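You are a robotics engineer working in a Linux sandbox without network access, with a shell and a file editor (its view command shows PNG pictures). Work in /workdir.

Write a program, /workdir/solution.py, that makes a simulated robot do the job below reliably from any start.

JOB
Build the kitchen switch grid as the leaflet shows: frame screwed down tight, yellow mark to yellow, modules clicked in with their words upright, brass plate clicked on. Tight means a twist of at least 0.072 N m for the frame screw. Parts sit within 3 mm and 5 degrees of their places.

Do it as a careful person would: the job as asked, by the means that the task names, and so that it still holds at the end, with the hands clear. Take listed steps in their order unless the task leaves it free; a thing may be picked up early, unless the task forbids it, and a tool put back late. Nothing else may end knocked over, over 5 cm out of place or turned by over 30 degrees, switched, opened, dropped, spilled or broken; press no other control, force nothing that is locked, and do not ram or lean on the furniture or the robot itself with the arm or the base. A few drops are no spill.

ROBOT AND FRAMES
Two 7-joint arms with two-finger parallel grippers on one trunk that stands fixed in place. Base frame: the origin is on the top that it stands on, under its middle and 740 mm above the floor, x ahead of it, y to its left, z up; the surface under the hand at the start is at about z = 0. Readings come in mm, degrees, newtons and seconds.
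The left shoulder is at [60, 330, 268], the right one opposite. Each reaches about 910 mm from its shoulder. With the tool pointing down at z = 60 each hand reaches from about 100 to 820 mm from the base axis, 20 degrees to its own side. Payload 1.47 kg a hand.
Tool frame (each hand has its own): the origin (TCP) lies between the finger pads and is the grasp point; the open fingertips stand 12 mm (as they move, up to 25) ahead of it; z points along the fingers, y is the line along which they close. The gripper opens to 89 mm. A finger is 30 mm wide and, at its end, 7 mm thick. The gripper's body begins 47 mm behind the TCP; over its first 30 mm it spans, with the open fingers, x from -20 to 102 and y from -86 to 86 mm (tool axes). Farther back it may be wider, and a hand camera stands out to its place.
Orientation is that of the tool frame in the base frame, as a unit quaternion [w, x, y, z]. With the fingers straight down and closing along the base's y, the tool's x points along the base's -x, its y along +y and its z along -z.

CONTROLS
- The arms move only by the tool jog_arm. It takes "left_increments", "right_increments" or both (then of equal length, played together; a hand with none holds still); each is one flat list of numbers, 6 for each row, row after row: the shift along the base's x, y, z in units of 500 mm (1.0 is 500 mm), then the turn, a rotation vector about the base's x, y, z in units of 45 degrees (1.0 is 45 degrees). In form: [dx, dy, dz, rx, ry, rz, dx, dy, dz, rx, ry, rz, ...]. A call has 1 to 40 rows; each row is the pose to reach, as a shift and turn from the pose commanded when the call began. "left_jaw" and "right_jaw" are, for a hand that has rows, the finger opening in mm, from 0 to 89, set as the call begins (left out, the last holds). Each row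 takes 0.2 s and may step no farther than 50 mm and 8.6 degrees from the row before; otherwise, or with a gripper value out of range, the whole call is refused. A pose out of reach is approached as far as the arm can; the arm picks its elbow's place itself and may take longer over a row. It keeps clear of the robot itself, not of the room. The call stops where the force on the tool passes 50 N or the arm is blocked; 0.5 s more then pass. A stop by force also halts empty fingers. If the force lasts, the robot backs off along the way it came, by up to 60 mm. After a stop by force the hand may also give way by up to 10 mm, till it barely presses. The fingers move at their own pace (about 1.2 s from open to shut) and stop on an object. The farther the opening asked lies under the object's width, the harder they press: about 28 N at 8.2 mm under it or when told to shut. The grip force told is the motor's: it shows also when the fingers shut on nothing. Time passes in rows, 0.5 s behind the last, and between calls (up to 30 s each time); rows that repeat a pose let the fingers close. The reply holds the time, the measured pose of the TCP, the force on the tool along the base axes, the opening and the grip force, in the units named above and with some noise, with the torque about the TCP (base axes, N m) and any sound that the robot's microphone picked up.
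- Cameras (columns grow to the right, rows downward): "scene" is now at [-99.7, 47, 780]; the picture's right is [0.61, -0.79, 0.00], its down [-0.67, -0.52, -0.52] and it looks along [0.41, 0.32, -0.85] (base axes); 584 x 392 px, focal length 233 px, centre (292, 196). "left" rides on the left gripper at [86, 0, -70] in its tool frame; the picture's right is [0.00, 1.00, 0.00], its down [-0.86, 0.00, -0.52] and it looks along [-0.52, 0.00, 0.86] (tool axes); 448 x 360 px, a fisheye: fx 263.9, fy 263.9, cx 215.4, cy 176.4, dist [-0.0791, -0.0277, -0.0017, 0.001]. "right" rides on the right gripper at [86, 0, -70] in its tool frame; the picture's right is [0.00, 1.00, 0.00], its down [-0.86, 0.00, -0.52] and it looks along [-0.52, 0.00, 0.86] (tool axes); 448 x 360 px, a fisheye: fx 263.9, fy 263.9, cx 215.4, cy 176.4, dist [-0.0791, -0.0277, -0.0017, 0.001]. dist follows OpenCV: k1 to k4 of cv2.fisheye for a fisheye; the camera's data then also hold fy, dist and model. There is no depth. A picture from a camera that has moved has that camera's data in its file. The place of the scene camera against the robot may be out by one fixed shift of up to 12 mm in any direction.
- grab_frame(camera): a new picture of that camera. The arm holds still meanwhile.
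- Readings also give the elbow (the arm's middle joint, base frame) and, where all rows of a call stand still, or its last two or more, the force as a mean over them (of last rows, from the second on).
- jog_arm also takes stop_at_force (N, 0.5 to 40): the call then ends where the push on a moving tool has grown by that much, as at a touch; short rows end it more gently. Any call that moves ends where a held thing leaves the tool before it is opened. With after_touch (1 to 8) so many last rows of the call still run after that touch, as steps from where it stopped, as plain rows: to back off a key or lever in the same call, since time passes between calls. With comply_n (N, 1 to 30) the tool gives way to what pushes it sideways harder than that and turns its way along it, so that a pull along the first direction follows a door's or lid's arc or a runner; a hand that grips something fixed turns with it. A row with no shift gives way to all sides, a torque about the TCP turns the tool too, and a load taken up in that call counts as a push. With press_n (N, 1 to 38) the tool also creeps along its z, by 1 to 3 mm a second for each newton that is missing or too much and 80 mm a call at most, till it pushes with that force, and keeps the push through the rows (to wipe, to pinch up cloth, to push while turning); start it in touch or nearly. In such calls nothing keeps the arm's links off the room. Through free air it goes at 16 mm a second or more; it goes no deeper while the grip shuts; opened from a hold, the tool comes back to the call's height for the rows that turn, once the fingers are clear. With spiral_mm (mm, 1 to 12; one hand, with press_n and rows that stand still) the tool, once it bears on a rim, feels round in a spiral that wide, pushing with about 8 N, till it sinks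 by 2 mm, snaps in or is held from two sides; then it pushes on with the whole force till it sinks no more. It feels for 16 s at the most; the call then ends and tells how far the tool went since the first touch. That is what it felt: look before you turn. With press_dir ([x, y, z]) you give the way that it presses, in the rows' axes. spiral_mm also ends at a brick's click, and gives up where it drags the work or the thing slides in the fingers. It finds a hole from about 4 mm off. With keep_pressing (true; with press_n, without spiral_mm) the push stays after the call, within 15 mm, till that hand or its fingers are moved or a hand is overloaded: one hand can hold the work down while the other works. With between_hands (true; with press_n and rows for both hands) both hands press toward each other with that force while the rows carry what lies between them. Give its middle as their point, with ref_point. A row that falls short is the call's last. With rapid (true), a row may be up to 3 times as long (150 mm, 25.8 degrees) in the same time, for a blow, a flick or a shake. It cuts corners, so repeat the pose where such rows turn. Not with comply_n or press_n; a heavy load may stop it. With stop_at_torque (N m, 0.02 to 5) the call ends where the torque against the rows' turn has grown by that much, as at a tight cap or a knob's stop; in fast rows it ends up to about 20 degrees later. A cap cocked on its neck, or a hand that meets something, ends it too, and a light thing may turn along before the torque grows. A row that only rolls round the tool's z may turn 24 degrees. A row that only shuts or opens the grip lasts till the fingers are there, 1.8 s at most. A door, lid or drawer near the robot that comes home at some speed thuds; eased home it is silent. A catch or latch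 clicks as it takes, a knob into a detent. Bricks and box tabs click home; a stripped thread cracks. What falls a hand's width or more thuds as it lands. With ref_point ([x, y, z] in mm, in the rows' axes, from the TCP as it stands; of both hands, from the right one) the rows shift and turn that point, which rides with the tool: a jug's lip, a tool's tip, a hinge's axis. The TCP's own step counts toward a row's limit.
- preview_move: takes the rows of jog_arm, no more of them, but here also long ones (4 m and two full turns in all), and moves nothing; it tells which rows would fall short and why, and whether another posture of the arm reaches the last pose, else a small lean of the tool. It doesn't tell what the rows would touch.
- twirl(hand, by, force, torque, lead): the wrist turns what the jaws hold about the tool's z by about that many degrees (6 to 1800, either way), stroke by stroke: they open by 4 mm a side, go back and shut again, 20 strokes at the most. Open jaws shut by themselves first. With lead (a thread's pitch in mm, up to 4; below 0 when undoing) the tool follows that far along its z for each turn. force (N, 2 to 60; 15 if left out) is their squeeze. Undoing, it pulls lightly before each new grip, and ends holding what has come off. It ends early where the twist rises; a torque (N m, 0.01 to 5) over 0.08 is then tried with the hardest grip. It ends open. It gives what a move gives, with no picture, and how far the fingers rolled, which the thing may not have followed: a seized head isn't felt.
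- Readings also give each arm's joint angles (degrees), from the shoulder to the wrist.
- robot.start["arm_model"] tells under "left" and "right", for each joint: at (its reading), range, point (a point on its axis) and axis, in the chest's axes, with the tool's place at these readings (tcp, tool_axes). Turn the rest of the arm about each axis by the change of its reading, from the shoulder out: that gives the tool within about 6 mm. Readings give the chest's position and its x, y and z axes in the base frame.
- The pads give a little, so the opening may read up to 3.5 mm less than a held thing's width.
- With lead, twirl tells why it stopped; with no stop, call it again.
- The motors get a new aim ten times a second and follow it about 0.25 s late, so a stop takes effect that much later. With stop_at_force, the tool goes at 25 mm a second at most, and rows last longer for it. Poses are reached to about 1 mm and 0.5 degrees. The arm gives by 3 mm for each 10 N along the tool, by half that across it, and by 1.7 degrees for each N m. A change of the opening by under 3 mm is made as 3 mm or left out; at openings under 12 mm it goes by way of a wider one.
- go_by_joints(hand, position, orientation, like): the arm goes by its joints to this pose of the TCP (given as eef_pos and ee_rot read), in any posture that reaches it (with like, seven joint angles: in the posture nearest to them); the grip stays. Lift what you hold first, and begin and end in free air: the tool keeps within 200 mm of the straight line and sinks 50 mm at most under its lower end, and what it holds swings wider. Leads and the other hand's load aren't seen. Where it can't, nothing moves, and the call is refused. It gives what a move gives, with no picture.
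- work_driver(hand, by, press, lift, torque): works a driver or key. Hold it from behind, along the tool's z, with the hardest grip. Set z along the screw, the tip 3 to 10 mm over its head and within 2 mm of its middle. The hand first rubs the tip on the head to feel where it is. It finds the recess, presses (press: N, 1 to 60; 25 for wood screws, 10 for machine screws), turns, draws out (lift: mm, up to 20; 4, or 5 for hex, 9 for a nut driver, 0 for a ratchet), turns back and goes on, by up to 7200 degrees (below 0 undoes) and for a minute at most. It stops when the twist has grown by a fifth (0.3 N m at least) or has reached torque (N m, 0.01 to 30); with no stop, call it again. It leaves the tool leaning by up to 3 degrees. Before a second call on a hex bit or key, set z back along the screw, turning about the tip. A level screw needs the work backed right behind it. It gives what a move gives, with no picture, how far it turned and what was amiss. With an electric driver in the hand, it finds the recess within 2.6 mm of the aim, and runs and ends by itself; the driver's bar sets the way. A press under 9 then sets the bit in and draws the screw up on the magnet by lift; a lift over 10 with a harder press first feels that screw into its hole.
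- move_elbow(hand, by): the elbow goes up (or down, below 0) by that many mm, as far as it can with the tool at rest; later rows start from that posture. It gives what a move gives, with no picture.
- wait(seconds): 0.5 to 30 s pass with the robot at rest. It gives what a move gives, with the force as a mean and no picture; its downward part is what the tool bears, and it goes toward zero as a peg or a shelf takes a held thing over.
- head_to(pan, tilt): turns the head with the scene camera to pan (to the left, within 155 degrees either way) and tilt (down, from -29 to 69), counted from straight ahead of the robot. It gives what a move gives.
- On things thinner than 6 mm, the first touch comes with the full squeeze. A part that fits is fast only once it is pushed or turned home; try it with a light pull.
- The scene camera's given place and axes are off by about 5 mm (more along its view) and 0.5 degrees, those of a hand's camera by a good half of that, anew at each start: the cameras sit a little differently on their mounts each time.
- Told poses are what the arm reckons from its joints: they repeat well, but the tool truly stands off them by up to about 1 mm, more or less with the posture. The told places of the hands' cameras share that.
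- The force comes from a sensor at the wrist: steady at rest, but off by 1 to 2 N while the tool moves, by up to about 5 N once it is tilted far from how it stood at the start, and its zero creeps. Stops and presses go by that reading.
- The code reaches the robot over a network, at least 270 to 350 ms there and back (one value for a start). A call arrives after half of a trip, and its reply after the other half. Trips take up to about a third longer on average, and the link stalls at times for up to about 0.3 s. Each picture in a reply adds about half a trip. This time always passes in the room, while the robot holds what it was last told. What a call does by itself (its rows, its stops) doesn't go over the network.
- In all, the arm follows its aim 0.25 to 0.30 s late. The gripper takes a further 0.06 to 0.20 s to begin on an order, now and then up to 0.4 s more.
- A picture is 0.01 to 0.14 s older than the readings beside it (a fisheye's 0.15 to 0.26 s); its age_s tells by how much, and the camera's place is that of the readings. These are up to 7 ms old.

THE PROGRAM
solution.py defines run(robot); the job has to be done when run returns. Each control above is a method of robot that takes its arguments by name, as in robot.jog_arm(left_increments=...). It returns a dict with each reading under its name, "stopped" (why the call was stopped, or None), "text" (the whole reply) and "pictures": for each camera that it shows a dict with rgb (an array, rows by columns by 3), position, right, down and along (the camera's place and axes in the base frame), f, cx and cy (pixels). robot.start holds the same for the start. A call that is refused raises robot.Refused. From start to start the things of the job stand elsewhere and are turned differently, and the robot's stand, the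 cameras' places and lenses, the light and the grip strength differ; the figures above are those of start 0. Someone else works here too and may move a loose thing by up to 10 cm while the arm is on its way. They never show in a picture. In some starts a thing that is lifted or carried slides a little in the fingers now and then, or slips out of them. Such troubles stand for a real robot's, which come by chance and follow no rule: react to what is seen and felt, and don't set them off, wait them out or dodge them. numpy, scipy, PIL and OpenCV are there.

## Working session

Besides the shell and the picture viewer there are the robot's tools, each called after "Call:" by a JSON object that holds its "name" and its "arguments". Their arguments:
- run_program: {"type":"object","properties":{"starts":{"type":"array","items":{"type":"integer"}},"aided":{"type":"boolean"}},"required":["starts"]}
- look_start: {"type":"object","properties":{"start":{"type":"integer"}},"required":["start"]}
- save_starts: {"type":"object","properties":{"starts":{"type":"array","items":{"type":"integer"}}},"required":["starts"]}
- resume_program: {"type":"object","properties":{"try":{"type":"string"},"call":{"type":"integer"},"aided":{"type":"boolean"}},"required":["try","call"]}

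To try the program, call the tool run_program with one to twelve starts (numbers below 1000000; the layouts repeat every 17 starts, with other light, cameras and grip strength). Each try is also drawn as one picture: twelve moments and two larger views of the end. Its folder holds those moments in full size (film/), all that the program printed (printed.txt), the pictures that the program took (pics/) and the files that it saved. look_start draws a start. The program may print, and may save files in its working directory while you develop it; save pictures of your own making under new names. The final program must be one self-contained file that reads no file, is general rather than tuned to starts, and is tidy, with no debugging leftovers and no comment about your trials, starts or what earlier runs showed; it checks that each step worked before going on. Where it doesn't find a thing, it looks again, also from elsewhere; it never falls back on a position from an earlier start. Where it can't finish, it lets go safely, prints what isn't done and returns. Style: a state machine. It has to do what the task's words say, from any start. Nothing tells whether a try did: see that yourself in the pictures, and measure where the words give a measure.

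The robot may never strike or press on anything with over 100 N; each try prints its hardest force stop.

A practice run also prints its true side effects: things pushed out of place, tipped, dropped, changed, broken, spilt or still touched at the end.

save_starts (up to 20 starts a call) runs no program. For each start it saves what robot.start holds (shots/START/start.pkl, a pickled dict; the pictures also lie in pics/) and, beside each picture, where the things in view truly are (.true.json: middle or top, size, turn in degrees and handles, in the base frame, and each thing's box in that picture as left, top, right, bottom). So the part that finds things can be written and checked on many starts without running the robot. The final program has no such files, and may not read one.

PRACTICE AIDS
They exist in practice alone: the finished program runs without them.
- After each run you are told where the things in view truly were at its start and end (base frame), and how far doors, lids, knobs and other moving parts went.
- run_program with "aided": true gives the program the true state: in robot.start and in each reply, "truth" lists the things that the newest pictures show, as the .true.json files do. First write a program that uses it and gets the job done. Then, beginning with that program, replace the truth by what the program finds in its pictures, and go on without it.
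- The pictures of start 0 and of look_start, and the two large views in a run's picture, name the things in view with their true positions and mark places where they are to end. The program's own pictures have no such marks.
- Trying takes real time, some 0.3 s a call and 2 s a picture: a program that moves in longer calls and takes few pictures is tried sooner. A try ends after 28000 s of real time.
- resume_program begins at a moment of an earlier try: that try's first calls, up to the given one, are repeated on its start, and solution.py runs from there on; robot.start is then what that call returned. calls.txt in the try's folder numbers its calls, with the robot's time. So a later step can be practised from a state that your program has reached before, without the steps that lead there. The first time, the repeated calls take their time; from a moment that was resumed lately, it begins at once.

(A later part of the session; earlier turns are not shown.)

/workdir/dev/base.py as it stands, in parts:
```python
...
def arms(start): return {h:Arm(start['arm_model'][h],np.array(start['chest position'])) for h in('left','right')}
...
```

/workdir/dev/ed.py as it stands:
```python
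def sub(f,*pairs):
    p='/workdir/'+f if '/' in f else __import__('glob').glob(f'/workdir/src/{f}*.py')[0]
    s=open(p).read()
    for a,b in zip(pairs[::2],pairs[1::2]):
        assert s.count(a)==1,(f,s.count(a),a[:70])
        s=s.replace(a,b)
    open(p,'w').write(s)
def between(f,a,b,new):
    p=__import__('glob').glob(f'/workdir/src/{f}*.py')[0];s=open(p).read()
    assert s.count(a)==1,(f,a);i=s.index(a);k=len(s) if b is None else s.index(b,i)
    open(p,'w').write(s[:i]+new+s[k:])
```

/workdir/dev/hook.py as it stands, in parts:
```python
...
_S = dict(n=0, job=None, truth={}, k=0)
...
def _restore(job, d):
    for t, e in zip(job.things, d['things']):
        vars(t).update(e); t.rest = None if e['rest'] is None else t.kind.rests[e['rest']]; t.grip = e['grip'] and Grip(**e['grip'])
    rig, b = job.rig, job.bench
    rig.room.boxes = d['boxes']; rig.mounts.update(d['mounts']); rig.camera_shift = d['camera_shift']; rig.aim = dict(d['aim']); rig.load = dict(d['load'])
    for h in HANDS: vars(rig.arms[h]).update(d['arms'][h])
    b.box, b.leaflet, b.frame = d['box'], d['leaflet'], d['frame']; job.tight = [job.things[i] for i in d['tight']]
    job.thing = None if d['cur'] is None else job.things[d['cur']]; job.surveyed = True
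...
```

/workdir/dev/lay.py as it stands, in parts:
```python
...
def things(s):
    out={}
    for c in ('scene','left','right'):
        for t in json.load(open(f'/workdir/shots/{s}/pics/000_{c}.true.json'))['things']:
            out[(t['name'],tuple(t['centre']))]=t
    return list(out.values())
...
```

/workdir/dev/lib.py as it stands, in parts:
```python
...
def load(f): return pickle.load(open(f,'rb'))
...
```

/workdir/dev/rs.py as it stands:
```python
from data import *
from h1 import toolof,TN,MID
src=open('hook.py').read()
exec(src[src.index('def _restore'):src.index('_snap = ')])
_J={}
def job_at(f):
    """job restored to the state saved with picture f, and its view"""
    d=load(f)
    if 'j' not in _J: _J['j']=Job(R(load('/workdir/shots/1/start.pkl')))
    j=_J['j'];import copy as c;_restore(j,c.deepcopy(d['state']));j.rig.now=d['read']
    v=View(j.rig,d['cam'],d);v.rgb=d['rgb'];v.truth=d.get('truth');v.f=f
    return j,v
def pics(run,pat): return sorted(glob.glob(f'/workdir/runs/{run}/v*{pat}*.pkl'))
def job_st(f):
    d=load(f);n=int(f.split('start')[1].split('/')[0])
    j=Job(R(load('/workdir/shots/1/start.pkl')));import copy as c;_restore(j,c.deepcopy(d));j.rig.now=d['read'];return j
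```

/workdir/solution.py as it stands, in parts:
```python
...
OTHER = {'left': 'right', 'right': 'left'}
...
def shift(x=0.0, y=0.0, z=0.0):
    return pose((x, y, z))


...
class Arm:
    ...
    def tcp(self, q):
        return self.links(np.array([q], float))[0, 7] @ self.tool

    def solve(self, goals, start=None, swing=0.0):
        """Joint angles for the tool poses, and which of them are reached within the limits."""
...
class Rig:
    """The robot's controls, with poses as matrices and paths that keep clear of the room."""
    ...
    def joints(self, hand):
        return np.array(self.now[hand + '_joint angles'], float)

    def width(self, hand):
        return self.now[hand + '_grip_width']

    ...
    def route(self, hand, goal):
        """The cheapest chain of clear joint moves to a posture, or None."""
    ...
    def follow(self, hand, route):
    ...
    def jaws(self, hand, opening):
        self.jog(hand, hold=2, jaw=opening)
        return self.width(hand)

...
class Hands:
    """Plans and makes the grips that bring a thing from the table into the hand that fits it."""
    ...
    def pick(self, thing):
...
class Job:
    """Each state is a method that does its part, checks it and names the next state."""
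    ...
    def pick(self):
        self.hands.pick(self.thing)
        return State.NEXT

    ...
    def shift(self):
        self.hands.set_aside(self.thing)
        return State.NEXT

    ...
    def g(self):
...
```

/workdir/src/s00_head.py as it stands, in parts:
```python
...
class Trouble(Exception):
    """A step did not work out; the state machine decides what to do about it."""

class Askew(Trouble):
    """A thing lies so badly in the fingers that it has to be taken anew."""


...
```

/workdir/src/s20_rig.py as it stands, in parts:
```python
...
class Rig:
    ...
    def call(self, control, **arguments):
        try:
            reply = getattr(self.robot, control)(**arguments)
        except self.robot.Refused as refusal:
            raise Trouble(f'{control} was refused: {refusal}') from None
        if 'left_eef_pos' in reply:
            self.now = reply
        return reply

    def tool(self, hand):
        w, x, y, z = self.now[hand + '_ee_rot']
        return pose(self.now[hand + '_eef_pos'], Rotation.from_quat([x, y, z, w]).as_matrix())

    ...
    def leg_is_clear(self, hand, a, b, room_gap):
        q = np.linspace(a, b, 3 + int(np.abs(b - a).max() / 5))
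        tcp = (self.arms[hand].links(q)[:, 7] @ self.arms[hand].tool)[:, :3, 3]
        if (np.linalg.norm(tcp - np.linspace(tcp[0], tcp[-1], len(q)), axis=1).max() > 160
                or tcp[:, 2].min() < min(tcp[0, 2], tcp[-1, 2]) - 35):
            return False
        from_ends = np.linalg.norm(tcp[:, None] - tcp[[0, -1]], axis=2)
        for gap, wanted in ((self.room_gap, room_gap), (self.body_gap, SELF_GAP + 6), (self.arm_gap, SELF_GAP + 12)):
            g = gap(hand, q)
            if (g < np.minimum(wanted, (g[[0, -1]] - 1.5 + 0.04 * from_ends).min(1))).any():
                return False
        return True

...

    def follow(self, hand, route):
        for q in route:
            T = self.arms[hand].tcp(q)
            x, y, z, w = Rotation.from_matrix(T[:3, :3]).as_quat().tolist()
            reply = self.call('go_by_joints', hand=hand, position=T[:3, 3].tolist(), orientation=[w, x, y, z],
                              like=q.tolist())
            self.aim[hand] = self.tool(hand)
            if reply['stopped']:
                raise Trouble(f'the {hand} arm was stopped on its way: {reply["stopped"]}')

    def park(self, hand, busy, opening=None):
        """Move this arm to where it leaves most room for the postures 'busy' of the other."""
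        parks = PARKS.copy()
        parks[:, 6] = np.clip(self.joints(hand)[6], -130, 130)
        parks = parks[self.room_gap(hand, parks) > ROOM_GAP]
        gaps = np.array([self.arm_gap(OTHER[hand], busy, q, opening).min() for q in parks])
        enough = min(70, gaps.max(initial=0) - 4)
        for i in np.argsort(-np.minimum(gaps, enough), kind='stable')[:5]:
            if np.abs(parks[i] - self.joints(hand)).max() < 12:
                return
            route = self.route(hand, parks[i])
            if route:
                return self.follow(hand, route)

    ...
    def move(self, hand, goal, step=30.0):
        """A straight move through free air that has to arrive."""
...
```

```bash
cd /workdir/dev; python3 - <<'E'
import pickle,glob
C=pickle.load(open('cases.pk','rb'))
D=[]
for c in C:
    n=int(c[0][5:].split('s')[0]);p=pickle.load(open(f'/workdir/shots/{n}/start.pkl','rb'))['left_eef_pos'];D.append((list(map(float,p)),)+c)
src=''.join(open(f).read() for f in sorted(glob.glob('/workdir/src/s*.py')))
src+=f'''
CASES={D!r}
def run(robot):
    rig=Rig(robot)
    def go(h,q):
        try:
            rig.follow(h,[np.array(q,float)]);e=np.abs(rig.joints(h)-q).max();return 'ok' if e<4 else f'off{{(rig.joints(h)-q).round().tolist()}}'
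        except Trouble as t: return 'NO' if 'refused' in str(t) else 'stop'
    def trav(h,q):
        q=np.array(q,float);r=rig.route(h,q) or [q]
        out=[go(h,x) for x in r]
        if out[-1]!='ok':
            a=rig.joints(h);out+=[go(h,a+(q-a)*f) for f in (.25,.5,.75,1)]
        return out
    p0=np.array(robot.start['left_eef_pos'])
    best=min(np.linalg.norm(p0-c[0]) for c in CASES)
    for p,name,h,a,b,o,w,ow in CASES:
        if np.linalg.norm(p0-p)>best+.01: continue
        a,b=np.array(a),np.array(b);oh=OTHER[h]
        rig.jaws(h,w);rig.jaws(oh,ow)
        far=[-30,-25,0,130,0,75,0]
        print(name,'setup',trav(oh,far),trav(h,a))
        print(' alone direct',go(h,b),trav(h,a))
        print(' other',trav(oh,o))
        r=go(h,b);print(' direct',r)
        if r!='ok':
            print(' eighths',[(go(h,a+(b-a)*k/8),[round(float(g(h,a+(b-a)*k/8)[0])) for g in (rig.body_gap,rig.arm_gap)]) for k in range(1,9)])
'''
open('/workdir/solution.py','w').write(src)
print([(d[1],d[0]) for d in D])
E
```

```text
[('start11s0159_hand', [385.3, 68.9, 316.8]), ('start12s0281_hand', [363.6, 144.7, 321.7]), ('start15s0349_fit', [337.3, 356.1, 366.2]), ('start3s0573_hand', [317.1, 44.7, 369.2]), ('start6s0403_hand', [436.6, 153.9, 278.7]), ('start6s0545_fit', [436.6, 153.9, 278.7]), ('start8s0208_put', [358.1, 158.2, 324.7])]
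```

Call:
{"name": "run_program", "arguments": {"starts": [11,12,15,3,6], "aided": true}}

```text
start 11: the program ran to its end; ended at 31 s after 12 calls; force stops 0; side effects: none; picture: runs/029_start11/film.png
truly, at the start (base frame, mm): grid frame middle [296.0, 322.0, 28.0], turned -121.0 degrees; frame screw middle [312.0, -180.0, 3.0], turned -112.0 degrees; oven switch middle [495.0, -152.0, 13.0], turned -174.0 degrees; hob switch middle [146.0, -69.0, 13.0], turned 67.0 degrees; fridge switch middle [116.0, -199.0, 13.0], turned -166.0 degrees; neon indicator middle [258.0, -111.0, 13.0], turned -10.0 degrees; fuse module middle [475.0, -58.0, 12.0], turned 116.0 degrees; fuse module middle [241.0, -228.0, 12.0], turned -131.0 degrees; brass cover plate middle [555.0, 276.0, 27.0], turned -100.0 degrees; cross screwdriver middle [372.0, -377.0, 15.0], turned -23.0 degrees; screw block middle [415.0, -165.0, 10.0], turned -90.0 degrees; leaflet middle [660.0, -59.0, 133.0], turned -91.0 degrees; batten rest middle [555.0, 276.0, 11.0], turned -100.0 degrees; batten rest middle [296.0, 322.0, 11.0], turned -121.0 degrees
truly, at the end (base frame, mm): grid frame middle [296.0, 322.0, 28.0], turned -121.0 degrees; frame screw middle [312.0, -180.0, 3.0], turned -112.0 degrees; oven switch middle [495.0, -152.0, 13.0], turned -174.0 degrees; hob switch middle [146.0, -69.0, 13.0], turned 67.0 degrees; fridge switch middle [116.0, -199.0, 13.0], turned -166.0 degrees; neon indicator middle [258.0, -111.0, 13.0], turned -10.0 degrees; fuse module middle [475.0, -58.0, 12.0], turned 116.0 degrees; fuse module middle [241.0, -228.0, 12.0], turned -131.0 degrees; brass cover plate middle [555.0, 276.0, 27.0], turned -100.0 degrees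; screw block middle [415.0, -165.0, 10.0], turned -90.0 degrees; leaflet middle [660.0, -59.0, 133.0], turned -91.0 degrees; batten rest middle [296.0, 322.0, 11.0], turned -121.0 degrees; batten rest middle [555.0, 276.0, 11.0], turned -100.0 degrees; cross screwdriver middle [372.0, -377.0, 15.0], turned -23.0 degrees
start11s0159_hand setup ['ok'] ['ok']
 alone direct ok ['ok']
 other ['off[-4.0, 0.0, 4.0, 0.0, -0.0, 0.0, 0.0]', 'ok', 'ok', 'ok', 'off[-4.0, 0.0, 4.0, 0.0, -0.0, 0.0, 0.0]']
 direct ok

start 12: the program ran to its end; ended at 54 s after 24 calls; force stops 0; side effects: none; picture: runs/029_start12/film.png
truly, at the start (base frame, mm): grid frame middle [252.0, 213.0, 28.0], turned -110.0 degrees; oven switch middle [397.0, -199.0, 13.0], turned -54.0 degrees; hob switch middle [215.0, -17.0, 13.0], turned 54.0 degrees; fridge switch middle [141.0, -67.0, 13.0], turned 71.0 degrees; neon indicator middle [231.0, -211.0, 13.0], turned 65.0 degrees; fuse module middle [196.0, -435.0, 12.0], turned -12.0 degrees; fuse module middle [486.0, 3.0, 12.0], turned -4.0 degrees; brass cover plate middle [491.0, 187.0, 27.0], turned -75.0 degrees; batten rest middle [252.0, 213.0, 11.0], turned -110.0 degrees; leaflet middle [642.0, -143.0, 133.0], turned -91.0 degrees; batten rest middle [491.0, 187.0, 11.0], turned -75.0 degrees; screw block middle [415.0, -265.0, 10.0], turned -90.0 degrees; cross screwdriver middle [364.0, -433.0, 15.0], turned -16.0 degrees
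truly, at the end (base frame, mm): grid frame middle [252.0, 213.0, 28.0], turned -110.0 degrees; oven switch middle [397.0, -199.0, 13.0], turned -54.0 degrees; hob switch middle [215.0, -17.0, 13.0], turned 54.0 degrees; fridge switch middle [141.0, -67.0, 13.0], turned 71.0 degrees; neon indicator middle [231.0, -211.0, 13.0], turned 65.0 degrees; fuse module middle [196.0, -435.0, 12.0], turned -12.0 degrees; fuse module middle [486.0, 3.0, 12.0], turned -4.0 degrees; brass cover plate middle [491.0, 187.0, 27.0], turned -75.0 degrees; batten rest middle [252.0, 213.0, 11.0], turned -110.0 degrees; batten rest middle [491.0, 187.0, 11.0], turned -75.0 degrees; screw block middle [415.0, -265.0, 10.0], turned -90.0 degrees; leaflet middle [642.0, -143.0, 133.0], turned -91.0 degrees
start12s0281_hand setup ['ok'] ['off[11.0, 0.0, -11.0, 0.0, 1.0, -0.0, -0.0]', 'ok', 'off[5.0, 0.0, -5.0, 0.0, 0.0, -0.0, -0.0]', 'off[8.0, 0.0, -8.0, 0.0, 0.0, -0.0, -0.0]', 'off[11.0, 0.0, -11.0, 0.0, 1.0, -0.0, -0.0]']
 alone direct off[13.0, 0.0, -13.0, 0.0, 0.0, -0.0, -0.0] ['off[5.0, 0.0, -5.0, 0.0, 1.0, 0.0, -0.0]', 'ok', 'ok', 'ok', 'off[5.0, 0.0, -5.0, -0.0, 1.0, 0.0, -0.0]']
 other ['ok']
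 direct off[8.0, 0.0, -7.0, 0.0, 0.0, -0.0, -0.0]
 eighths [('ok', [91, 80]), ('ok', [106, 75]), ('ok', [125, 75]), ('ok', [141, 82]), ('ok', [153, 74]), ('ok', [162, 62]), ('ok', [172, 61]), ('ok', [185, 71])]

start 15: the program ran to its end; ended at 29 s after 9 calls; force stops 0; side effects: none; picture: runs/029_start15/film.png
truly, at the start (base frame, mm): grid frame middle [221.0, 478.0, 28.0], turned -70.0 degrees; frame screw middle [331.0, -29.0, 3.0], turned -77.0 degrees; frame screw middle [255.0, -124.0, 4.0], turned 164.0 degrees; oven switch middle [499.0, 118.0, 13.0], turned 82.0 degrees; hob switch middle [180.0, 92.0, 13.0], turned -23.0 degrees; fridge switch middle [121.0, -1.0, 13.0], turned 112.0 degrees; neon indicator middle [483.0, -71.0, 13.0], turned 51.0 degrees; fuse module middle [262.0, 57.0, 12.0], turned 101.0 degrees; fuse module middle [431.0, 109.0, 13.0], turned 81.0 degrees; brass cover plate middle [473.0, 491.0, 27.0], turned -73.0 degrees; leaflet middle [643.0, 137.0, 133.0], turned -91.0 degrees; screw block middle [415.0, 35.0, 10.0], turned -90.0 degrees; cross screwdriver middle [347.0, -169.0, 15.0], turned -1.0 degrees; batten rest middle [221.0, 478.0, 11.0], turned -70.0 degrees; batten rest middle [473.0, 491.0, 11.0], turned -73.0 degrees
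truly, at the end (base frame, mm): grid frame middle [221.0, 478.0, 28.0], turned -70.0 degrees; frame screw middle [331.0, -29.0, 3.0], turned -77.0 degrees; frame screw middle [255.0, -124.0, 4.0], turned 164.0 degrees; oven switch middle [499.0, 118.0, 13.0], turned 82.0 degrees; hob switch middle [180.0, 92.0, 13.0], turned -23.0 degrees; fridge switch middle [121.0, -1.0, 13.0], turned 112.0 degrees; neon indicator middle [483.0, -71.0, 13.0], turned 51.0 degrees; fuse module middle [262.0, 57.0, 12.0], turned 101.0 degrees; fuse module middle [431.0, 109.0, 13.0], turned 81.0 degrees; brass cover plate middle [473.0, 491.0, 27.0], turned -73.0 degrees; cross screwdriver middle [347.0, -169.0, 15.0], turned -1.0 degrees; screw block middle [415.0, 35.0, 10.0], turned -90.0 degrees; leaflet middle [643.0, 137.0, 133.0], turned -91.0 degrees; batten rest middle [473.0, 491.0, 11.0], turned -73.0 degrees; batten rest middle [221.0, 478.0, 11.0], turned -70.0 degrees
start15s0349_fit setup ['ok'] ['ok', 'ok']
 alone direct ok ['ok']
 other ['ok']
 direct ok

start 3: the program ran to its end; ended at 29 s after 16 calls; force stops 0; side effects: none; picture: runs/029_start3/film.png
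truly, at the start (base frame, mm): grid frame middle [295.0, 185.0, 28.0], turned -117.0 degrees; frame screw middle [352.0, -349.0, 3.0], turned -22.0 degrees; oven switch middle [119.0, -220.0, 13.0], turned -55.0 degrees; hob switch middle [140.0, -140.0, 13.0], turned -61.0 degrees; fridge switch middle [256.0, -220.0, 13.0], turned -121.0 degrees; neon indicator middle [434.0, -395.0, 13.0], turned -4.0 degrees; fuse module middle [189.0, -230.0, 12.0], turned 169.0 degrees; fuse module middle [476.0, 44.0, 12.0], turned 19.0 degrees; brass cover plate middle [542.0, 188.0, 27.0], turned -73.0 degrees; screw block middle [415.0, -265.0, 10.0], turned -90.0 degrees; cross screwdriver middle [209.0, -463.0, 15.0], turned -30.0 degrees; batten rest middle [295.0, 185.0, 11.0], turned -117.0 degrees; leaflet middle [661.0, -199.0, 133.0], turned -89.0 degrees; batten rest middle [542.0, 188.0, 11.0], turned -73.0 degrees
truly, at the end (base frame, mm): grid frame middle [295.0, 185.0, 28.0], turned -117.0 degrees; frame screw middle [352.0, -349.0, 3.0], turned -22.0 degrees; oven switch middle [119.0, -220.0, 13.0], turned -55.0 degrees; hob switch middle [140.0, -140.0, 13.0], turned -61.0 degrees; fridge switch middle [256.0, -220.0, 13.0], turned -121.0 degrees; neon indicator middle [434.0, -395.0, 13.0], turned -4.0 degrees; fuse module middle [189.0, -230.0, 12.0], turned 169.0 degrees; fuse module middle [476.0, 44.0, 12.0], turned 19.0 degrees; brass cover plate middle [542.0, 188.0, 27.0], turned -73.0 degrees; batten rest middle [295.0, 185.0, 11.0], turned -117.0 degrees; screw block middle [415.0, -265.0, 10.0], turned -90.0 degrees; leaflet middle [661.0, -199.0, 133.0], turned -89.0 degrees; batten rest middle [542.0, 188.0, 11.0], turned -73.0 degrees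; cross screwdriver middle [209.0, -463.0, 15.0], turned -30.0 degrees
start3s0573_hand setup ['ok'] ['NO', 'ok', 'off[-8.0, 0.0, 8.0, -0.0, 0.0, 0.0, -0.0]', 'ok', 'NO']
 alone direct off[5.0, -0.0, -5.0, 0.0, -1.0, -1.0, 1.0] ['NO', 'ok', 'off[-7.0, 0.0, 7.0, 0.0, -0.0, 0.0, -0.0]', 'ok', 'NO']
 other ['ok']
 direct ok

start 6: the program ran to its end; ended at 97 s after 33 calls; force stops 0; side effects: none; picture: runs/029_start6/film.png
truly, at the start (base frame, mm): grid frame middle [227.0, 267.0, 28.0], turned -115.0 degrees; frame screw middle [270.0, -315.0, 3.0], turned -144.0 degrees; frame screw middle [130.0, -243.0, 3.0], turned 84.0 degrees; oven switch middle [222.0, -82.0, 13.0], turned -85.0 degrees; hob switch middle [156.0, -148.0, 13.0], turned 134.0 degrees; fridge switch middle [168.0, 41.0, 13.0], turned 27.0 degrees; neon indicator middle [337.0, -149.0, 13.0], turned -94.0 degrees; fuse module middle [397.0, -246.0, 12.0], turned 163.0 degrees; fuse module middle [491.0, 29.0, 12.0], turned -157.0 degrees; brass cover plate middle [475.0, 320.0, 27.0], turned -68.0 degrees; screw block middle [415.0, -165.0, 10.0], turned -90.0 degrees; batten rest middle [475.0, 320.0, 11.0], turned -68.0 degrees; cross screwdriver middle [335.0, -373.0, 15.0], turned 9.0 degrees; leaflet middle [638.0, -50.0, 133.0], turned -90.0 degrees; batten rest middle [227.0, 267.0, 11.0], turned -115.0 degrees
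truly, at the end (base frame, mm): grid frame middle [227.0, 267.0, 28.0], turned -115.0 degrees; frame screw middle [270.0, -315.0, 3.0], turned -144.0 degrees; frame screw middle [130.0, -243.0, 3.0], turned 84.0 degrees; oven switch middle [222.0, -82.0, 13.0], turned -85.0 degrees; hob switch middle [156.0, -148.0, 13.0], turned 134.0 degrees; fridge switch middle [168.0, 41.0, 13.0], turned 27.0 degrees; neon indicator middle [337.0, -149.0, 13.0], turned -94.0 degrees; fuse module middle [397.0, -246.0, 12.0], turned 163.0 degrees; fuse module middle [491.0, 29.0, 12.0], turned -157.0 degrees; brass cover plate middle [475.0, 320.0, 27.0], turned -68.0 degrees; batten rest middle [227.0, 267.0, 11.0], turned -115.0 degrees; screw block middle [415.0, -165.0, 10.0], turned -90.0 degrees; cross screwdriver middle [335.0, -373.0, 15.0], turned 9.0 degrees; batten rest middle [475.0, 320.0, 11.0], turned -68.0 degrees; leaflet middle [638.0, -50.0, 133.0], turned -90.0 degrees
start6s0403_hand setup ['ok'] ['off[-6.0, 1.0, 5.0, 0.0, 1.0, -1.0, -1.0]', 'ok', 'off[-5.0, 1.0, 5.0, 0.0, 1.0, -1.0, -1.0]', 'off[-4.0, 1.0, 4.0, 0.0, 1.0, -1.0, -1.0]', 'off[-6.0, 1.0, 6.0, 0.0, 1.0, -1.0, -1.0]']
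 alone direct off[8.0, -0.0, -8.0, 0.0, -0.0, -0.0, 0.0] ['off[-5.0, 1.0, 5.0, 0.0, 1.0, -1.0, -1.0]', 'ok', 'off[-5.0, 1.0, 4.0, 0.0, 1.0, -1.0, -1.0]', 'off[-6.0, 1.0, 6.0, 0.0, 1.0, -2.0, -2.0]', 'off[-5.0, 1.0, 4.0, 0.0, 1.0, -1.0, -1.0]']
 other ['ok']
 direct off[6.0, 0.0, -6.0, -0.0, -0.0, -0.0, 0.0]
 eighths [('off[-5.0, 0.0, 5.0, 0.0, 1.0, -1.0, -1.0]', [101, 308]), ('ok', [99, 298]), ('ok', [113, 292]), ('ok', [64, 278]), ('ok', [70, 244]), ('ok', [112, 220]), ('ok', [153, 209]), ('off[6.0, -0.0, -6.0, 0.0, -0.0, -0.0, 0.0]', [181, 201])]
start6s0545_fit setup ['ok'] ['off[-5.0, 3.0, 3.0, 0.0, 2.0, -4.0, -1.0]', 'ok']
 alone direct ok ['ok']
 other ['ok']
 direct ok
```

```bash
cd /workdir/dev; cat > x1.py <<'E'
import pickle,glob,base64
C=pickle.load(open('cases.pk','rb'))
ST={}
for n in (12,15):
    p=pickle.load(open(f'/workdir/shots/{n}/start.pkl','rb'))['left_eef_pos']
    ST[round(p[1])]=pickle.load(open(glob.glob(f'/workdir/runs/028_start{n}/s*pick_frame.st')[0],'rb'))
src=''.join(open(f).read() for f in sorted(glob.glob('/workdir/src/s*.py')))+open('hook.py').read()
src+=f'''
CASES={C!r}
ST=_pk.loads(_b64.b64decode("{base64.b64encode(pickle.dumps(ST)).decode()}"))
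def run(robot):
    job=Job(robot);rig=job.rig;key=round(robot.start['left_eef_pos'][1]);aim=dict(rig.aim);_restore(job,ST[key]);rig.aim=aim
    _S['job'],_S['tag']=job,'x'
    hand='right' if key<200 else 'left'
    opt=Hands.options;Hands.options=lambda s,t,T,g,hands=None:opt(s,t,T,g,(hand,))
    Hands.leads_on=lambda *a:True
    job.hands.pick(job.things[5])
    def go(h,q):
        try:
            rig.follow(h,[np.array(q,float)]);return 'ok'
        except Trouble as t: return 'NO' if 'refused' in str(t) else 'stop'
    def trav(h,q):
        q=np.array(q,float);r=rig.route(h,q) or [q];out=[]
        for x in r:
            o=go(h,x)
            if o!='ok':
                a=rig.joints(h);o+=str([go(h,a+(x-a)*f) for f in (.25,.5,.75,1)])
            out.append(o)
        return ' '.join(out)
    def up(h,q,z): return rig.arms[h].solve([shift(z=z)@rig.arms[h].tcp(q)],q)[0][0]
    for name,h,a,b,o,w,ow in CASES:
        if h!=hand or 's0573' in name: continue
        a,b=np.array(a),np.array(b);oh=OTHER[h]
        far=[-30,-25,0,130,0,75,0]
        print(name,'setup',trav(oh,far),trav(h,a))
        r=go(h,b);print(' alone direct',r)
        if r=='ok':
            print(' back',trav(h,a),'other',trav(oh,o));r=go(h,b);print(' direct',r)
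        if r!='ok':
            for f in (.9,.75,.5,.25):
                r=go(h,a+(b-a)*f);print('  part',f,r)
                if r=='ok': print('  rest',go(h,b),'back',trav(h,a));break
            c=b.copy();c[6]=a[6];print('  no J7',go(h,c),'then',go(h,b),'back',trav(h,a))
            print('  raised',go(h,up(h,a,70)),go(h,up(h,b,70)),go(h,b),'w',rig.width(h))
'''
open('/workdir/solution.py','w').write(src)
E
python3 x1.py
```

```text
(no output)
```

Call:
{"name": "run_program", "arguments": {"starts": [12,15], "aided": true}}

```text
start 12: the program ran to its end; ended at 103 s after 48 calls; force stops 0; side effects: gs hob is still touched; picture: runs/030_start12/film.png
truly, at the start (base frame, mm): grid frame middle [252.0, 213.0, 28.0], turned -110.0 degrees; oven switch middle [397.0, -199.0, 13.0], turned -54.0 degrees; hob switch middle [215.0, -17.0, 13.0], turned 54.0 degrees; fridge switch middle [141.0, -67.0, 13.0], turned 71.0 degrees; neon indicator middle [231.0, -211.0, 13.0], turned 65.0 degrees; fuse module middle [196.0, -435.0, 12.0], turned -12.0 degrees; fuse module middle [486.0, 3.0, 12.0], turned -4.0 degrees; brass cover plate middle [491.0, 187.0, 27.0], turned -75.0 degrees; batten rest middle [252.0, 213.0, 11.0], turned -110.0 degrees; leaflet middle [642.0, -143.0, 133.0], turned -91.0 degrees; batten rest middle [491.0, 187.0, 11.0], turned -75.0 degrees; screw block middle [415.0, -265.0, 10.0], turned -90.0 degrees; cross screwdriver middle [364.0, -433.0, 15.0], turned -16.0 degrees
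truly, at the end (base frame, mm): grid frame middle [252.0, 213.0, 28.0], turned -110.0 degrees; oven switch middle [397.0, -199.0, 13.0], turned -54.0 degrees; hob switch middle [300.0, 106.0, 116.0], turned -90.0 degrees; fridge switch middle [141.0, -67.0, 13.0], turned 71.0 degrees; neon indicator middle [231.0, -211.0, 13.0], turned 65.0 degrees; fuse module middle [196.0, -435.0, 12.0], turned -12.0 degrees; fuse module middle [486.0, 3.0, 12.0], turned -4.0 degrees; brass cover plate middle [491.0, 187.0, 27.0], turned -75.0 degrees; batten rest middle [252.0, 213.0, 11.0], turned -110.0 degrees; batten rest middle [491.0, 187.0, 11.0], turned -75.0 degrees; screw block middle [415.0, -265.0, 10.0], turned -90.0 degrees; leaflet middle [642.0, -143.0, 133.0], turned -91.0 degrees; masking tape middle [690.0, 530.0, 13.0], turned -90.0 degrees
start11s0159_hand setup ok ok ok
 alone direct ok
 back ok other ok
 direct NO
  part 0.9 ok
  rest ok back NO['ok', 'ok', 'ok', 'ok']
  no J7 ok then ok back NO['ok', 'ok', 'ok', 'ok']
  raised ok ok ok w 42.0
start12s0281_hand setup ok ok
 alone direct NO
  part 0.9 ok
  rest ok back NO['ok', 'ok', 'ok', 'ok']
  no J7 ok then NO back ok
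  raised ok ok ok w 42.0

start 15: the program ran to its end; ended at 220 s after 98 calls; force stops 0; side effects: gs hob is still touched; picture: runs/030_start15/film.png
truly, at the start (base frame, mm): grid frame middle [221.0, 478.0, 28.0], turned -70.0 degrees; frame screw middle [331.0, -29.0, 3.0], turned -77.0 degrees; frame screw middle [255.0, -124.0, 4.0], turned 164.0 degrees; oven switch middle [499.0, 118.0, 13.0], turned 82.0 degrees; hob switch middle [180.0, 92.0, 13.0], turned -23.0 degrees; fridge switch middle [121.0, -1.0, 13.0], turned 112.0 degrees; neon indicator middle [483.0, -71.0, 13.0], turned 51.0 degrees; fuse module middle [262.0, 57.0, 12.0], turned 101.0 degrees; fuse module middle [431.0, 109.0, 13.0], turned 81.0 degrees; brass cover plate middle [473.0, 491.0, 27.0], turned -73.0 degrees; leaflet middle [643.0, 137.0, 133.0], turned -91.0 degrees; screw block middle [415.0, 35.0, 10.0], turned -90.0 degrees; cross screwdriver middle [347.0, -169.0, 15.0], turned -1.0 degrees; batten rest middle [221.0, 478.0, 11.0], turned -70.0 degrees; batten rest middle [473.0, 491.0, 11.0], turned -73.0 degrees
truly, at the end (base frame, mm): grid frame middle [221.0, 478.0, 28.0], turned -70.0 degrees; frame screw middle [331.0, -29.0, 3.0], turned -77.0 degrees; frame screw middle [255.0, -124.0, 4.0], turned 164.0 degrees; oven switch middle [499.0, 118.0, 13.0], turned 82.0 degrees; hob switch middle [158.0, 47.0, 83.0], turned -109.0 degrees; fridge switch middle [121.0, -1.0, 13.0], turned 112.0 degrees; neon indicator middle [483.0, -71.0, 13.0], turned 51.0 degrees; fuse module middle [262.0, 57.0, 12.0], turned 101.0 degrees; fuse module middle [431.0, 109.0, 13.0], turned 81.0 degrees; brass cover plate middle [473.0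, 491.0, 27.0], turned -73.0 degrees; screw block middle [415.0, 35.0, 10.0], turned -90.0 degrees; cross screwdriver middle [347.0, -169.0, 15.0], turned -1.0 degrees
start15s0349_fit setup ok ok
 alone direct ok
 back ok other ok
 direct NO
  part 0.9 NO
  part 0.75 ok
  rest ok back NO['ok', 'ok', 'ok', 'ok']
  no J7 ok then ok back NO['ok', 'ok', 'ok', 'ok']
  raised ok ok ok w 35.9
start6s0403_hand setup ok ok
 alone direct NO
  part 0.9 NO
  part 0.75 NO
  part 0.5 NO
  part 0.25 ok
  rest NO back ok
  no J7 ok then NO back ok
  raised ok NO NO w 35.9
start6s0545_fit setup ok NO['ok', 'ok', 'ok', 'ok']
 alone direct ok
 back ok other ok
 direct NO
  part 0.9 NO
  part 0.75 ok
  rest ok back NO['ok', 'ok', 'ok', 'ok']
  no J7 ok then ok back NO['ok', 'ok', 'ok', 'ok']
  raised ok ok ok w 35.9
start8s0208_put setup ok ok
 alone direct ok
 back ok other ok
 direct NO
  part 0.9 ok
  rest ok back NO['ok', 'ok', 'ok', 'ok']
  no J7 ok then ok back NO['ok', 'ok', 'ok', 'ok']
  raised ok ok ok w 35.9
```

```bash
cd /workdir/dev; python3 - <<'E'
from ed import *
sub('s00','''class Askew(Trouble):''','''class Refusal(Trouble):
    """The robot would not make a move."""


class Askew(Trouble):''')
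sub('s20',"raise Trouble(f'{control} was refused: {refusal}') from None","raise Refusal(f'{control} was refused: {refusal}') from None",
"min(tcp[0, 2], tcp[-1, 2]) - 35","min(tcp[0, 2], tcp[-1, 2]) - 25")
between('s20',"    def follow(self, hand, route):","    def park(",'''    def follow(self, hand, route, splits=3):
        """Go through some postures; a leg that the robot refuses in one piece is made in halves."""
        for q in route:
            T, here = self.arms[hand].tcp(q), self.joints(hand)
            x, y, z, w = Rotation.from_matrix(T[:3, :3]).as_quat().tolist()
            try:
                stopped = self.call('go_by_joints', hand=hand, position=T[:3, 3].tolist(), orientation=[w, x, y, z],
                                    like=q.tolist())['stopped']
            except Refusal:
                if not splits or np.abs(q - here).max() < 20:
                    raise
                self.follow(hand, [(here + q) / 2, q], splits - 1)
                continue
            self.aim[hand] = self.tool(hand)
            if stopped:
                raise Trouble(f'the {hand} arm was stopped on its way: {stopped}')

''')
E
cd ..; for s in 0 3 5 6 8 11 12 15; do echo start $s; awk '/^==/{tag=$2; n=$4} /held vs|TROUBLE/{ if (tag ~ /screw$/) print tag, n, $0}' runs/028_start$s/log.txt | sed -e 's/, /,/g' -e 's/   held vs nominal//' -e 's/change.*offs/offs/' | cut -c1-170; done
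```

```text
start 0
hand_over_leftscrew 75  [-0.8,-0.2,-0.2,0.0,0.1,-0.1] offs [[0.0,0.0,-0.0,0.0],[-1.0,-0.1,0.0,0.0]] like [0.49,0.53]
fit_leftscrew 85  [-0.5,0.0,-0.3,0.0,-0.6,0.0] offs [[0.9,0.1,0.6,-0.01],[1.6,-0.4,0.3,0.15]] like [0.23,0.38]
hand_over_rightscrew 115  [-0.6,0.1,0.7,-0.0,0.5,-0.1] offs [[0.0,-0.0,-0.0,-0.0],[0.8,-0.3,-0.0,0.0]] like [0.0,0.1]
fit_rightscrew 125  [-0.9,-0.1,-0.6,0.0,0.2,0.0] offs [[1.6,-0.5,0.9,0.15],[0.4,-0.2,-0.0,0.03]] like [0.42,-0.02]
start 3
hand_over_leftscrew 80  [-0.3,-0.0,0.3,0.0,0.4,0.0] offs [[-0.0,0.0,-0.0,-0.0],[0.4,0.2,-0.0,-0.0]] like [0.0,0.1]
fit_leftscrew 90  [-0.7,0.1,-0.7,-0.1,-0.3,-0.0] offs [[0.0,-0.1,0.8,0.08],[0.1,-0.1,0.3,-0.03]] like [0.49,0.14]
hand_over_rightscrew 118 !! TROUBLE Trouble the right screw does not show in the right hand
hand_over_rightscrew 125 !! TROUBLE Trouble the right screw does not show in the right hand
hand_over_rightscrew 131 !! TROUBLE Trouble the right screw does not show in the right hand
hand_over_rightscrew 154  [0.4,-0.0,-0.6,0.0,0.2,-0.0] offs [[-0.0,0.0,0.0,-0.0],[-0.2,-0.1,0.2,0.0]] like [0.02,0.62]
fit_rightscrew 164  [11.0,-0.1,-7.2,0.0,-12.8,0.0] offs [[0.5,-0.4,0.9,0.09],[0.5,0.6,0.1,0.01]] like [0.46,0.0]
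fit_rightscrew 164  [15.3,-0.1,-7.6,0.0,-38.2,0.0] offs [[0.2,0.4,0.4,0.07],[0.3,0.4,0.0,0.12]] like [0.45,0.0]
fit_rightscrew 164 !! TROUBLE Askew the right screw sits askew in the fingers
hand_over_rightscrew 198  [0.8,0.1,-0.1,-0.0,-0.4,0.1] offs [[-0.0,0.0,-0.0,-0.0],[-0.2,-0.1,0.1,-0.0]] like [0.09,0.69]
fit_rightscrew 208  [2.3,0.1,-5.1,-0.0,-10.2,-0.0] offs [[0.0,0.0,0.5,0.11],[0.4,0.6,0.3,0.04]] like [0.5,0.18]
fit_rightscrew 208  [2.0,0.2,-5.2,-0.1,-9.6,-0.0] offs [[0.3,0.5,0.2,0.1],[0.5,0.4,0.1,0.05]] like [0.29,0.02]
fit_rightscrew 208 !! TROUBLE Trouble the right screw does not go into its place
fit_rightscrew 230  [0.0,0.1,-3.5,-0.1,2.7,-0.0] offs [[0.2,0.5,0.4,0.1],[0.5,0.5,0.1,0.04]] like [0.36,0.4]
fit_rightscrew 230  [0.4,-0.0,-4.0,-0.1,2.6,-0.0] offs [[0.1,-0.1,0.5,0.14],[0.4,0.7,0.1,0.05]] like [0.35,0.38]
start 5
hand_over_leftscrew 91  [-0.0,-0.1,-0.1,0.0,-0.0,0.1] offs [[0.0,0.0,-0.0,0.0],[1.3,-0.0,0.0,-0.0]] like [0.0,0.21]
fit_leftscrew 101  [-2.2,-0.1,-1.0,0.1,0.1,0.0] offs [[0.5,0.5,1.0,-0.06],[0.1,0.4,0.8,-0.0]] like [0.49,0.48]
hand_over_rightscrew 130 !! TROUBLE Trouble the right screw does not show in the right hand
hand_over_rightscrew 136  [0.1,-0.1,-0.1,0.0,-0.2,0.1] offs [[-0.0,0.0,-0.0,-0.0],[0.9,-0.0,0.0,-0.0]] like [0.0,0.24]
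fit_rightscrew 146  [-0.8,-0.0,-0.3,0.0,-0.2,0.0] offs [[0.8,1.5,0.4,-0.28],[0.0,1.1,0.5,-0.13]] like [0.42,0.14]
start 6
hand_over_leftscrew 76  [-0.3,-0.0,0.3,0.0,0.2,0.0] offs [[-0.0,-0.0,-0.0,0.0],[-0.1,-0.2,-0.0,-0.0]] like [0.0,0.22]
fit_leftscrew 86  [5.3,-0.2,-3.0,0.1,-18.3,0.0] offs [[0.4,-0.2,0.7,-0.03],[-0.2,-0.6,-0.2,0.09]] like [0.43,0.1]
fit_leftscrew 86  [5.3,-0.2,-0.1,0.1,-6.6,0.0] offs [[0.0,0.3,1.0,-0.15],[-0.1,-0.6,-0.2,-0.1]] like [0.33,0.28]
fit_leftscrew 86  [5.1,-0.4,-0.2,0.2,-6.9,-0.0] offs [[-0.1,-0.2,0.6,-0.02],[0.1,-0.7,-0.2,-0.05]] like [0.26,0.38]
pick_rightscrew 120 !! TROUBLE Trouble the fingers close to 0.0 mm on the right screw
hand_over_rightscrew 142 !! TROUBLE Trouble the right screw does not show in the left hand
hand_over_rightscrew 148 !! TROUBLE Trouble the right screw does not show in the left hand
hand_over_rightscrew 170 !! TROUBLE Trouble the right screw does not show in the left hand
hand_over_rightscrew 176 !! TROUBLE Trouble the right screw does not show in the left hand
hand_over_rightscrew 182 !! TROUBLE Trouble the right screw does not show in the left hand
hand_over_rightscrew 204  [-0.2,0.0,0.2,-0.0,0.1,-0.0] offs [[0.0,-0.0,-0.0,-0.0],[0.2,-0.1,-0.0,-0.0]] like [0.0,0.25]
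fit_rightscrew 214  [0.5,0.0,0.4,-0.1,-0.9,-0.0] offs [[-0.6,0.3,0.9,-0.28],[-0.8,0.0,0.1,-0.17]] like [0.3,0.44]
start 8
hand_over_leftscrew 73 !! TROUBLE Trouble the left screw does not show in the left hand
hand_over_leftscrew 79  [-0.2,0.0,0.2,0.0,0.2,-0.0] offs [[0.0,-0.0,-0.0,-0.0],[0.2,-0.1,-0.0,0.0]] like [0.0,0.1]
fit_leftscrew 89  [-0.4,0.1,-0.5,0.0,-0.9,0.0] offs [[0.9,-0.5,0.7,-0.1],[-0.5,-0.4,-0.0,-0.11]] like [0.23,0.11]
hand_over_rightscrew 118 !! TROUBLE Trouble the right screw does not show in the right hand
hand_over_rightscrew 124  [-0.5,0.0,0.5,-0.0,0.5,-0.0] offs [[-0.0,0.0,-0.0,-0.0],[-0.3,0.3,-0.0,0.0]] like [0.0,0.06]
fit_rightscrew 134  [-0.5,-0.2,0.6,0.1,-0.6,0.0] offs [[0.5,0.7,0.5,0.07],[2.2,0.2,0.4,-0.01]] like [0.32,0.41]
start 11
hand_over_leftscrew 75  [-0.1,0.0,0.2,-0.0,0.0,-0.0] offs [[-0.0,-0.0,-0.0,0.0],[0.2,-0.1,-0.0,-0.0]] like [0.0,0.32]
fit_leftscrew 86  [-1.4,0.1,0.7,0.0,-1.2,0.0] offs [[-0.9,0.3,0.7,0.0],[-0.2,-0.4,-0.2,0.05]] like [0.37,0.56]
hand_over_rightscrew 120  [0.4,0.0,-0.3,-0.0,-0.3,-0.0] offs [[0.0,0.0,-0.0,0.0],[-0.2,-0.2,0.0,0.0]] like [0.0,0.43]
fit_rightscrew 130  [-0.4,-0.1,-0.5,0.1,0.3,0.0] offs [[0.5,0.1,0.6,0.19],[0.6,-0.3,-0.4,0.1]] like [0.44,0.51]
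start 12
hand_over_leftscrew 74  [-0.0,0.0,0.1,0.0,0.0,-0.0] offs [[0.0,0.0,-0.0,0.0],[-0.3,0.1,-0.0,0.0]] like [0.0,0.47]
fit_leftscrew 85  [-0.5,-0.0,-1.3,-0.0,0.6,0.0] offs [[-0.4,0.8,0.8,0.09],[0.1,0.1,-0.6,0.07]] like [0.44,0.42]
hand_over_rightscrew 117  [-0.2,0.0,0.4,-0.0,0.2,-0.0] offs [[0.0,0.0,-0.0,0.0],[-0.4,0.2,-0.0,0.0]] like [0.0,0.41]
fit_rightscrew 128  [-2.4,-0.1,-4.7,0.1,-4.2,0.0] offs [[0.5,1.1,0.5,0.04],[1.0,0.4,-0.4,0.04]] like [0.45,0.14]
fit_rightscrew 128  [-2.5,-0.1,-4.8,0.1,-3.6,0.0] offs [[0.5,1.4,0.6,0.04],[0.8,0.4,-0.5,0.04]] like [0.44,0.02]
start 15
hand_over_leftscrew 76 !! TROUBLE Trouble the left screw does not show in the right hand
hand_over_leftscrew 82 !! TROUBLE Trouble the left screw does not show in the right hand
hand_over_leftscrew 88 !! TROUBLE Trouble the left screw does not show in the right hand
hand_over_leftscrew 110  [-0.3,-0.1,0.3,0.0,0.3,0.0] offs [[-0.0,0.0,-0.0,-0.0],[0.3,0.6,-0.0,-0.0]] like [0.0,0.16]
fit_leftscrew 120  [-1.2,0.0,-0.7,-0.1,-0.0,-0.0] offs [[-0.3,-0.1,0.5,0.05],[0.6,-0.1,0.3,0.11]] like [0.34,0.45]
hand_over_rightscrew 147  [-0.6,0.0,0.6,-0.0,0.6,-0.0] offs [[-0.0,0.0,-0.0,-0.0],[-0.2,0.3,-0.0,0.0]] like [0.0,0.07]
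fit_rightscrew 157  [-0.8,-0.0,-0.7,-0.1,-1.2,-0.0] offs [[0.4,0.5,0.5,-0.06],[1.0,-0.2,0.3,0.01]] like [0.51,0.48]
```

```bash
cd /workdir/dev; cat h1.py h3.py; cat lib.py | head -60; cat data.py; ls ../runs/028_start3 | grep -i screw | grep -v driver | tr '\n' ' '
```

```text
from lib import *
TN={'left screw':'frame screw','right screw':'frame screw','screwdriver':'screwdriver','oven switch':'oven','hob switch':'hob','fridge switch':'fridge','neon':'neon','middle fuse':'fuse m','right fuse':'fuse m','frame':'grid frame','brass plate':'brass'}
MID={SCREW:-8,DRIVER:102,MODULE:-3.5,FRAME:-6,PLATE:-4.5}
def toolof(read,h):
    w,x,y,z=read[h+'_ee_rot'];return pose(read[h+'_eef_pos'],Rotation.from_quat([x,y,z,w]).as_matrix())
if __name__=='__main__':
  for run in sys.argv[1:]:
    print('##',run)
    for f in sorted(glob.glob(f'/workdir/runs/{run}/v*.pkl')):
        if 'hand_over' not in f and '_fit' not in f: continue
        d=load(f);st=d['state'];t=leaflet_steps()[st['cur']];e=st['things'][st['cur']]
        if not e['hand'] or d['cam']==e['hand']: continue
        tool=toolof(d['read'],e['hand']);N=tool@inverse(e['grip']['tool']);p=apply(N,(0,0,MID[t.kind]))
        c=[q for q in d['truth'] if TN[t.name] in q['name']]
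        if not c: print(f[-32:],'no truth');continue
        q=min(c,key=lambda q:np.linalg.norm(q['centre']-p))
        print(f.split('/')[-1][:-4].ljust(32),e['hand'][0],e['grip']['use'],'true-nominal in tool',tool[:3,:3].T@(q['centre']-p),'tilt',q['tilt'],round(np.degrees(np.arccos(min(1,N[2,2])))),'yaw',q['yaw'],round(heading(N[:3,0])),'w',d['read'][e['hand']+'_grip_width'])
from rs import *
ims=[];lab=[]
for f in pics('027_*','pick_*tscrew'):
    j,v=job_at(f);t=j.thing
    c=[q for q in v.truth if q['name']=='frame screw' and q['tilt']>60]
    q=min(c,key=lambda q:np.linalg.norm(q['centre']-t.last))
    if np.linalg.norm(q['centre']-t.last)>20: continue
    like,T,rest=settle(SCREW,[v],t.last,9)
    ims.append(draw(v,[(SCREW.shape,T)],4,32));lab.append(f"{like:.2f} {np.round((apply(T,(0,0,-8))-q['centre'])[:2],1)} {wrap(heading(T[:3,2])-q['yaw']):.0f}")
sheet(ims,'a.png',6,1,lab)
import glob,sys,pickle,json
sys.path.insert(0,'/workdir/dev')
for _f in sorted(glob.glob('/workdir/src/s*.py')): exec(compile(open(_f).read(),_f,'exec'))
from PIL import Image
from sheet import sheet
def load(f): return pickle.load(open(f,'rb'))
np.set_printoptions(precision=2,suppress=True,linewidth=170)
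from lib import *
import lay,time
class R:
    Refused=Exception
    def __init__(s,st): s.start=st
def rig_of(s):
    st=load(f'/workdir/shots/{s}/start.pkl');return Rig(R(st)),st
def view_of(rig,f):
    d=load(f);rig.now=d['read'];v=View(rig,d['cam'],d);v.rgb=d['rgb'];v.truth=d.get('truth');v.f=f;v.tool={h:rig.tool(h) for h in HANDS};v.w={h:rig.width(h) for h in HANDS};return v
def start_views(rig,st):
    rig.now=st;out=[]
    for c in ('scene','left','right'):
        v=View(rig,c,st['pictures'][c]);v.rgb=st['pictures'][c]['rgb'];out.append(v)
    return out
def views(rig,s,tag): return [view_of(rig,f) for f in sorted(glob.glob(f'/workdir/sv/{s}/*{tag}.pkl'))]
_T={}
def truth(s):
    if s not in _T:
        out={(t['name'],tuple(t['centre'])):t for t in lay.things(s)}
        for f in glob.glob(f'/workdir/sv/{s}/*survey.pkl'):
            for t in load(f)['truth']: out[(t['name'],tuple(t['centre']))]=t
        _T[s]=list(out.values())
    return _T[s]
def tt(s,name): return [t for t in truth(s) if name in t['name']]
def tpose(t): return flat(*t['centre'][:2],t['yaw'])
def tbox(s): return tpose(tt(s,'screw block')[0])@shift(-215,-75)
def draw(v,items,sc=3,crop=None,col=(0,255,0)):
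    im=cv2.resize(v.rgb,None,fx=sc,fy=sc,interpolation=cv2.INTER_CUBIC);U=[]
    for sh,T in items:
        u=v.project(apply(T,sh.edges(v,T)[0]));U.append(u)
        for p in u: cv2.circle(im,tuple(np.int32((p+.5)*sc*16-8)),14,col,-1,cv2.LINE_AA,4)
    if crop is not None:
        c=v.project(items[0][1][:3,3]);im=cv2.getRectSubPix(im,(int(2*crop*sc),)*2,tuple(map(float,(c+.5)*sc)))
    im=Image.fromarray(im);return im.rotate(180) if v.camera!='scene' else im
def ortho(v,T,hw,hh,res):
    u=span(-hw,hw,res);w=span(-hh,hh,res)[::-1]
    P=np.stack([*np.meshgrid(u,w),np.zeros((len(w),len(u)))],-1)
    uv=v.project(apply(T,P)).astype(np.float32);return cv2.remap(v.rgb,uv[...,0],uv[...,1],cv2.INTER_CUBIC)
def err(A,B):
    D=inverse(B)@A;return np.r_[D[:3,3],np.degrees(Rotation.from_matrix(D[:3,:3]).as_rotvec())]
s0067_pick_leftscrew.st s0080_hand_over_leftscrew.st s0090_fit_leftscrew.st s0100_secure_leftscrew.st s0108_pick_rightscrew.st s0118_hand_over_rightscrew.st s0124_recover_rightscrew.st s0125_hand_over_rightscrew.st s0130_recover_rightscrew.st s0131_hand_over_rightscrew.st s0136_recover_rightscrew.st s0137_shift_rightscrew.st s0144_pick_rightscrew.st s0154_hand_over_rightscrew.st s0164_fit_rightscrew.st s0178_recover_rightscrew.st s0180_shift_rightscrew.st s0187_pick_rightscrew.st s0198_hand_over_rightscrew.st s0208_fit_rightscrew.st s0229_recover_rightscrew.st s0230_fit_rightscrew.st s0248_secure_rightscrew.st v0071_pick_leftscrew.pkl v0075_pick_leftscrew.pkl v0084_hand_over_leftscrew.pkl v0085_hand_over_leftscrew.pkl v0093_fit_leftscrew.pkl v0096_fit_leftscrew.pkl v0113_pick_rightscrew.pkl v0123_hand_over_rightscrew.pkl v0124_hand_over_rightscrew.pkl v0129_hand_over_rightscrew.pkl v0130_hand_over_rightscrew.pkl v0135_hand_over_rightscrew.pkl v0136_hand_over_rightscrew.pkl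 v0144_shift_rightscrew.pkl v0148_pick_rightscrew.pkl v0158_hand_over_rightscrew.pkl v0159_hand_over_rightscrew.pkl v0168_fit_rightscrew.pkl v0171_fit_rightscrew.pkl v0174_fit_rightscrew.pkl v0178_fit_rightscrew.pkl v0187_shift_rightscrew.pkl v0192_pick_rightscrew.pkl v0202_hand_over_rightscrew.pkl v0203_hand_over_rightscrew.pkl v0212_fit_rightscrew.pkl v0215_fit_rightscrew.pkl v0219_fit_rightscrew.pkl v0223_fit_rightscrew.pkl v0233_fit_rightscrew.pkl v0236_fit_rightscrew.pkl v0239_fit_rightscrew.pkl v0243_fit_rightscrew.pkl 
```

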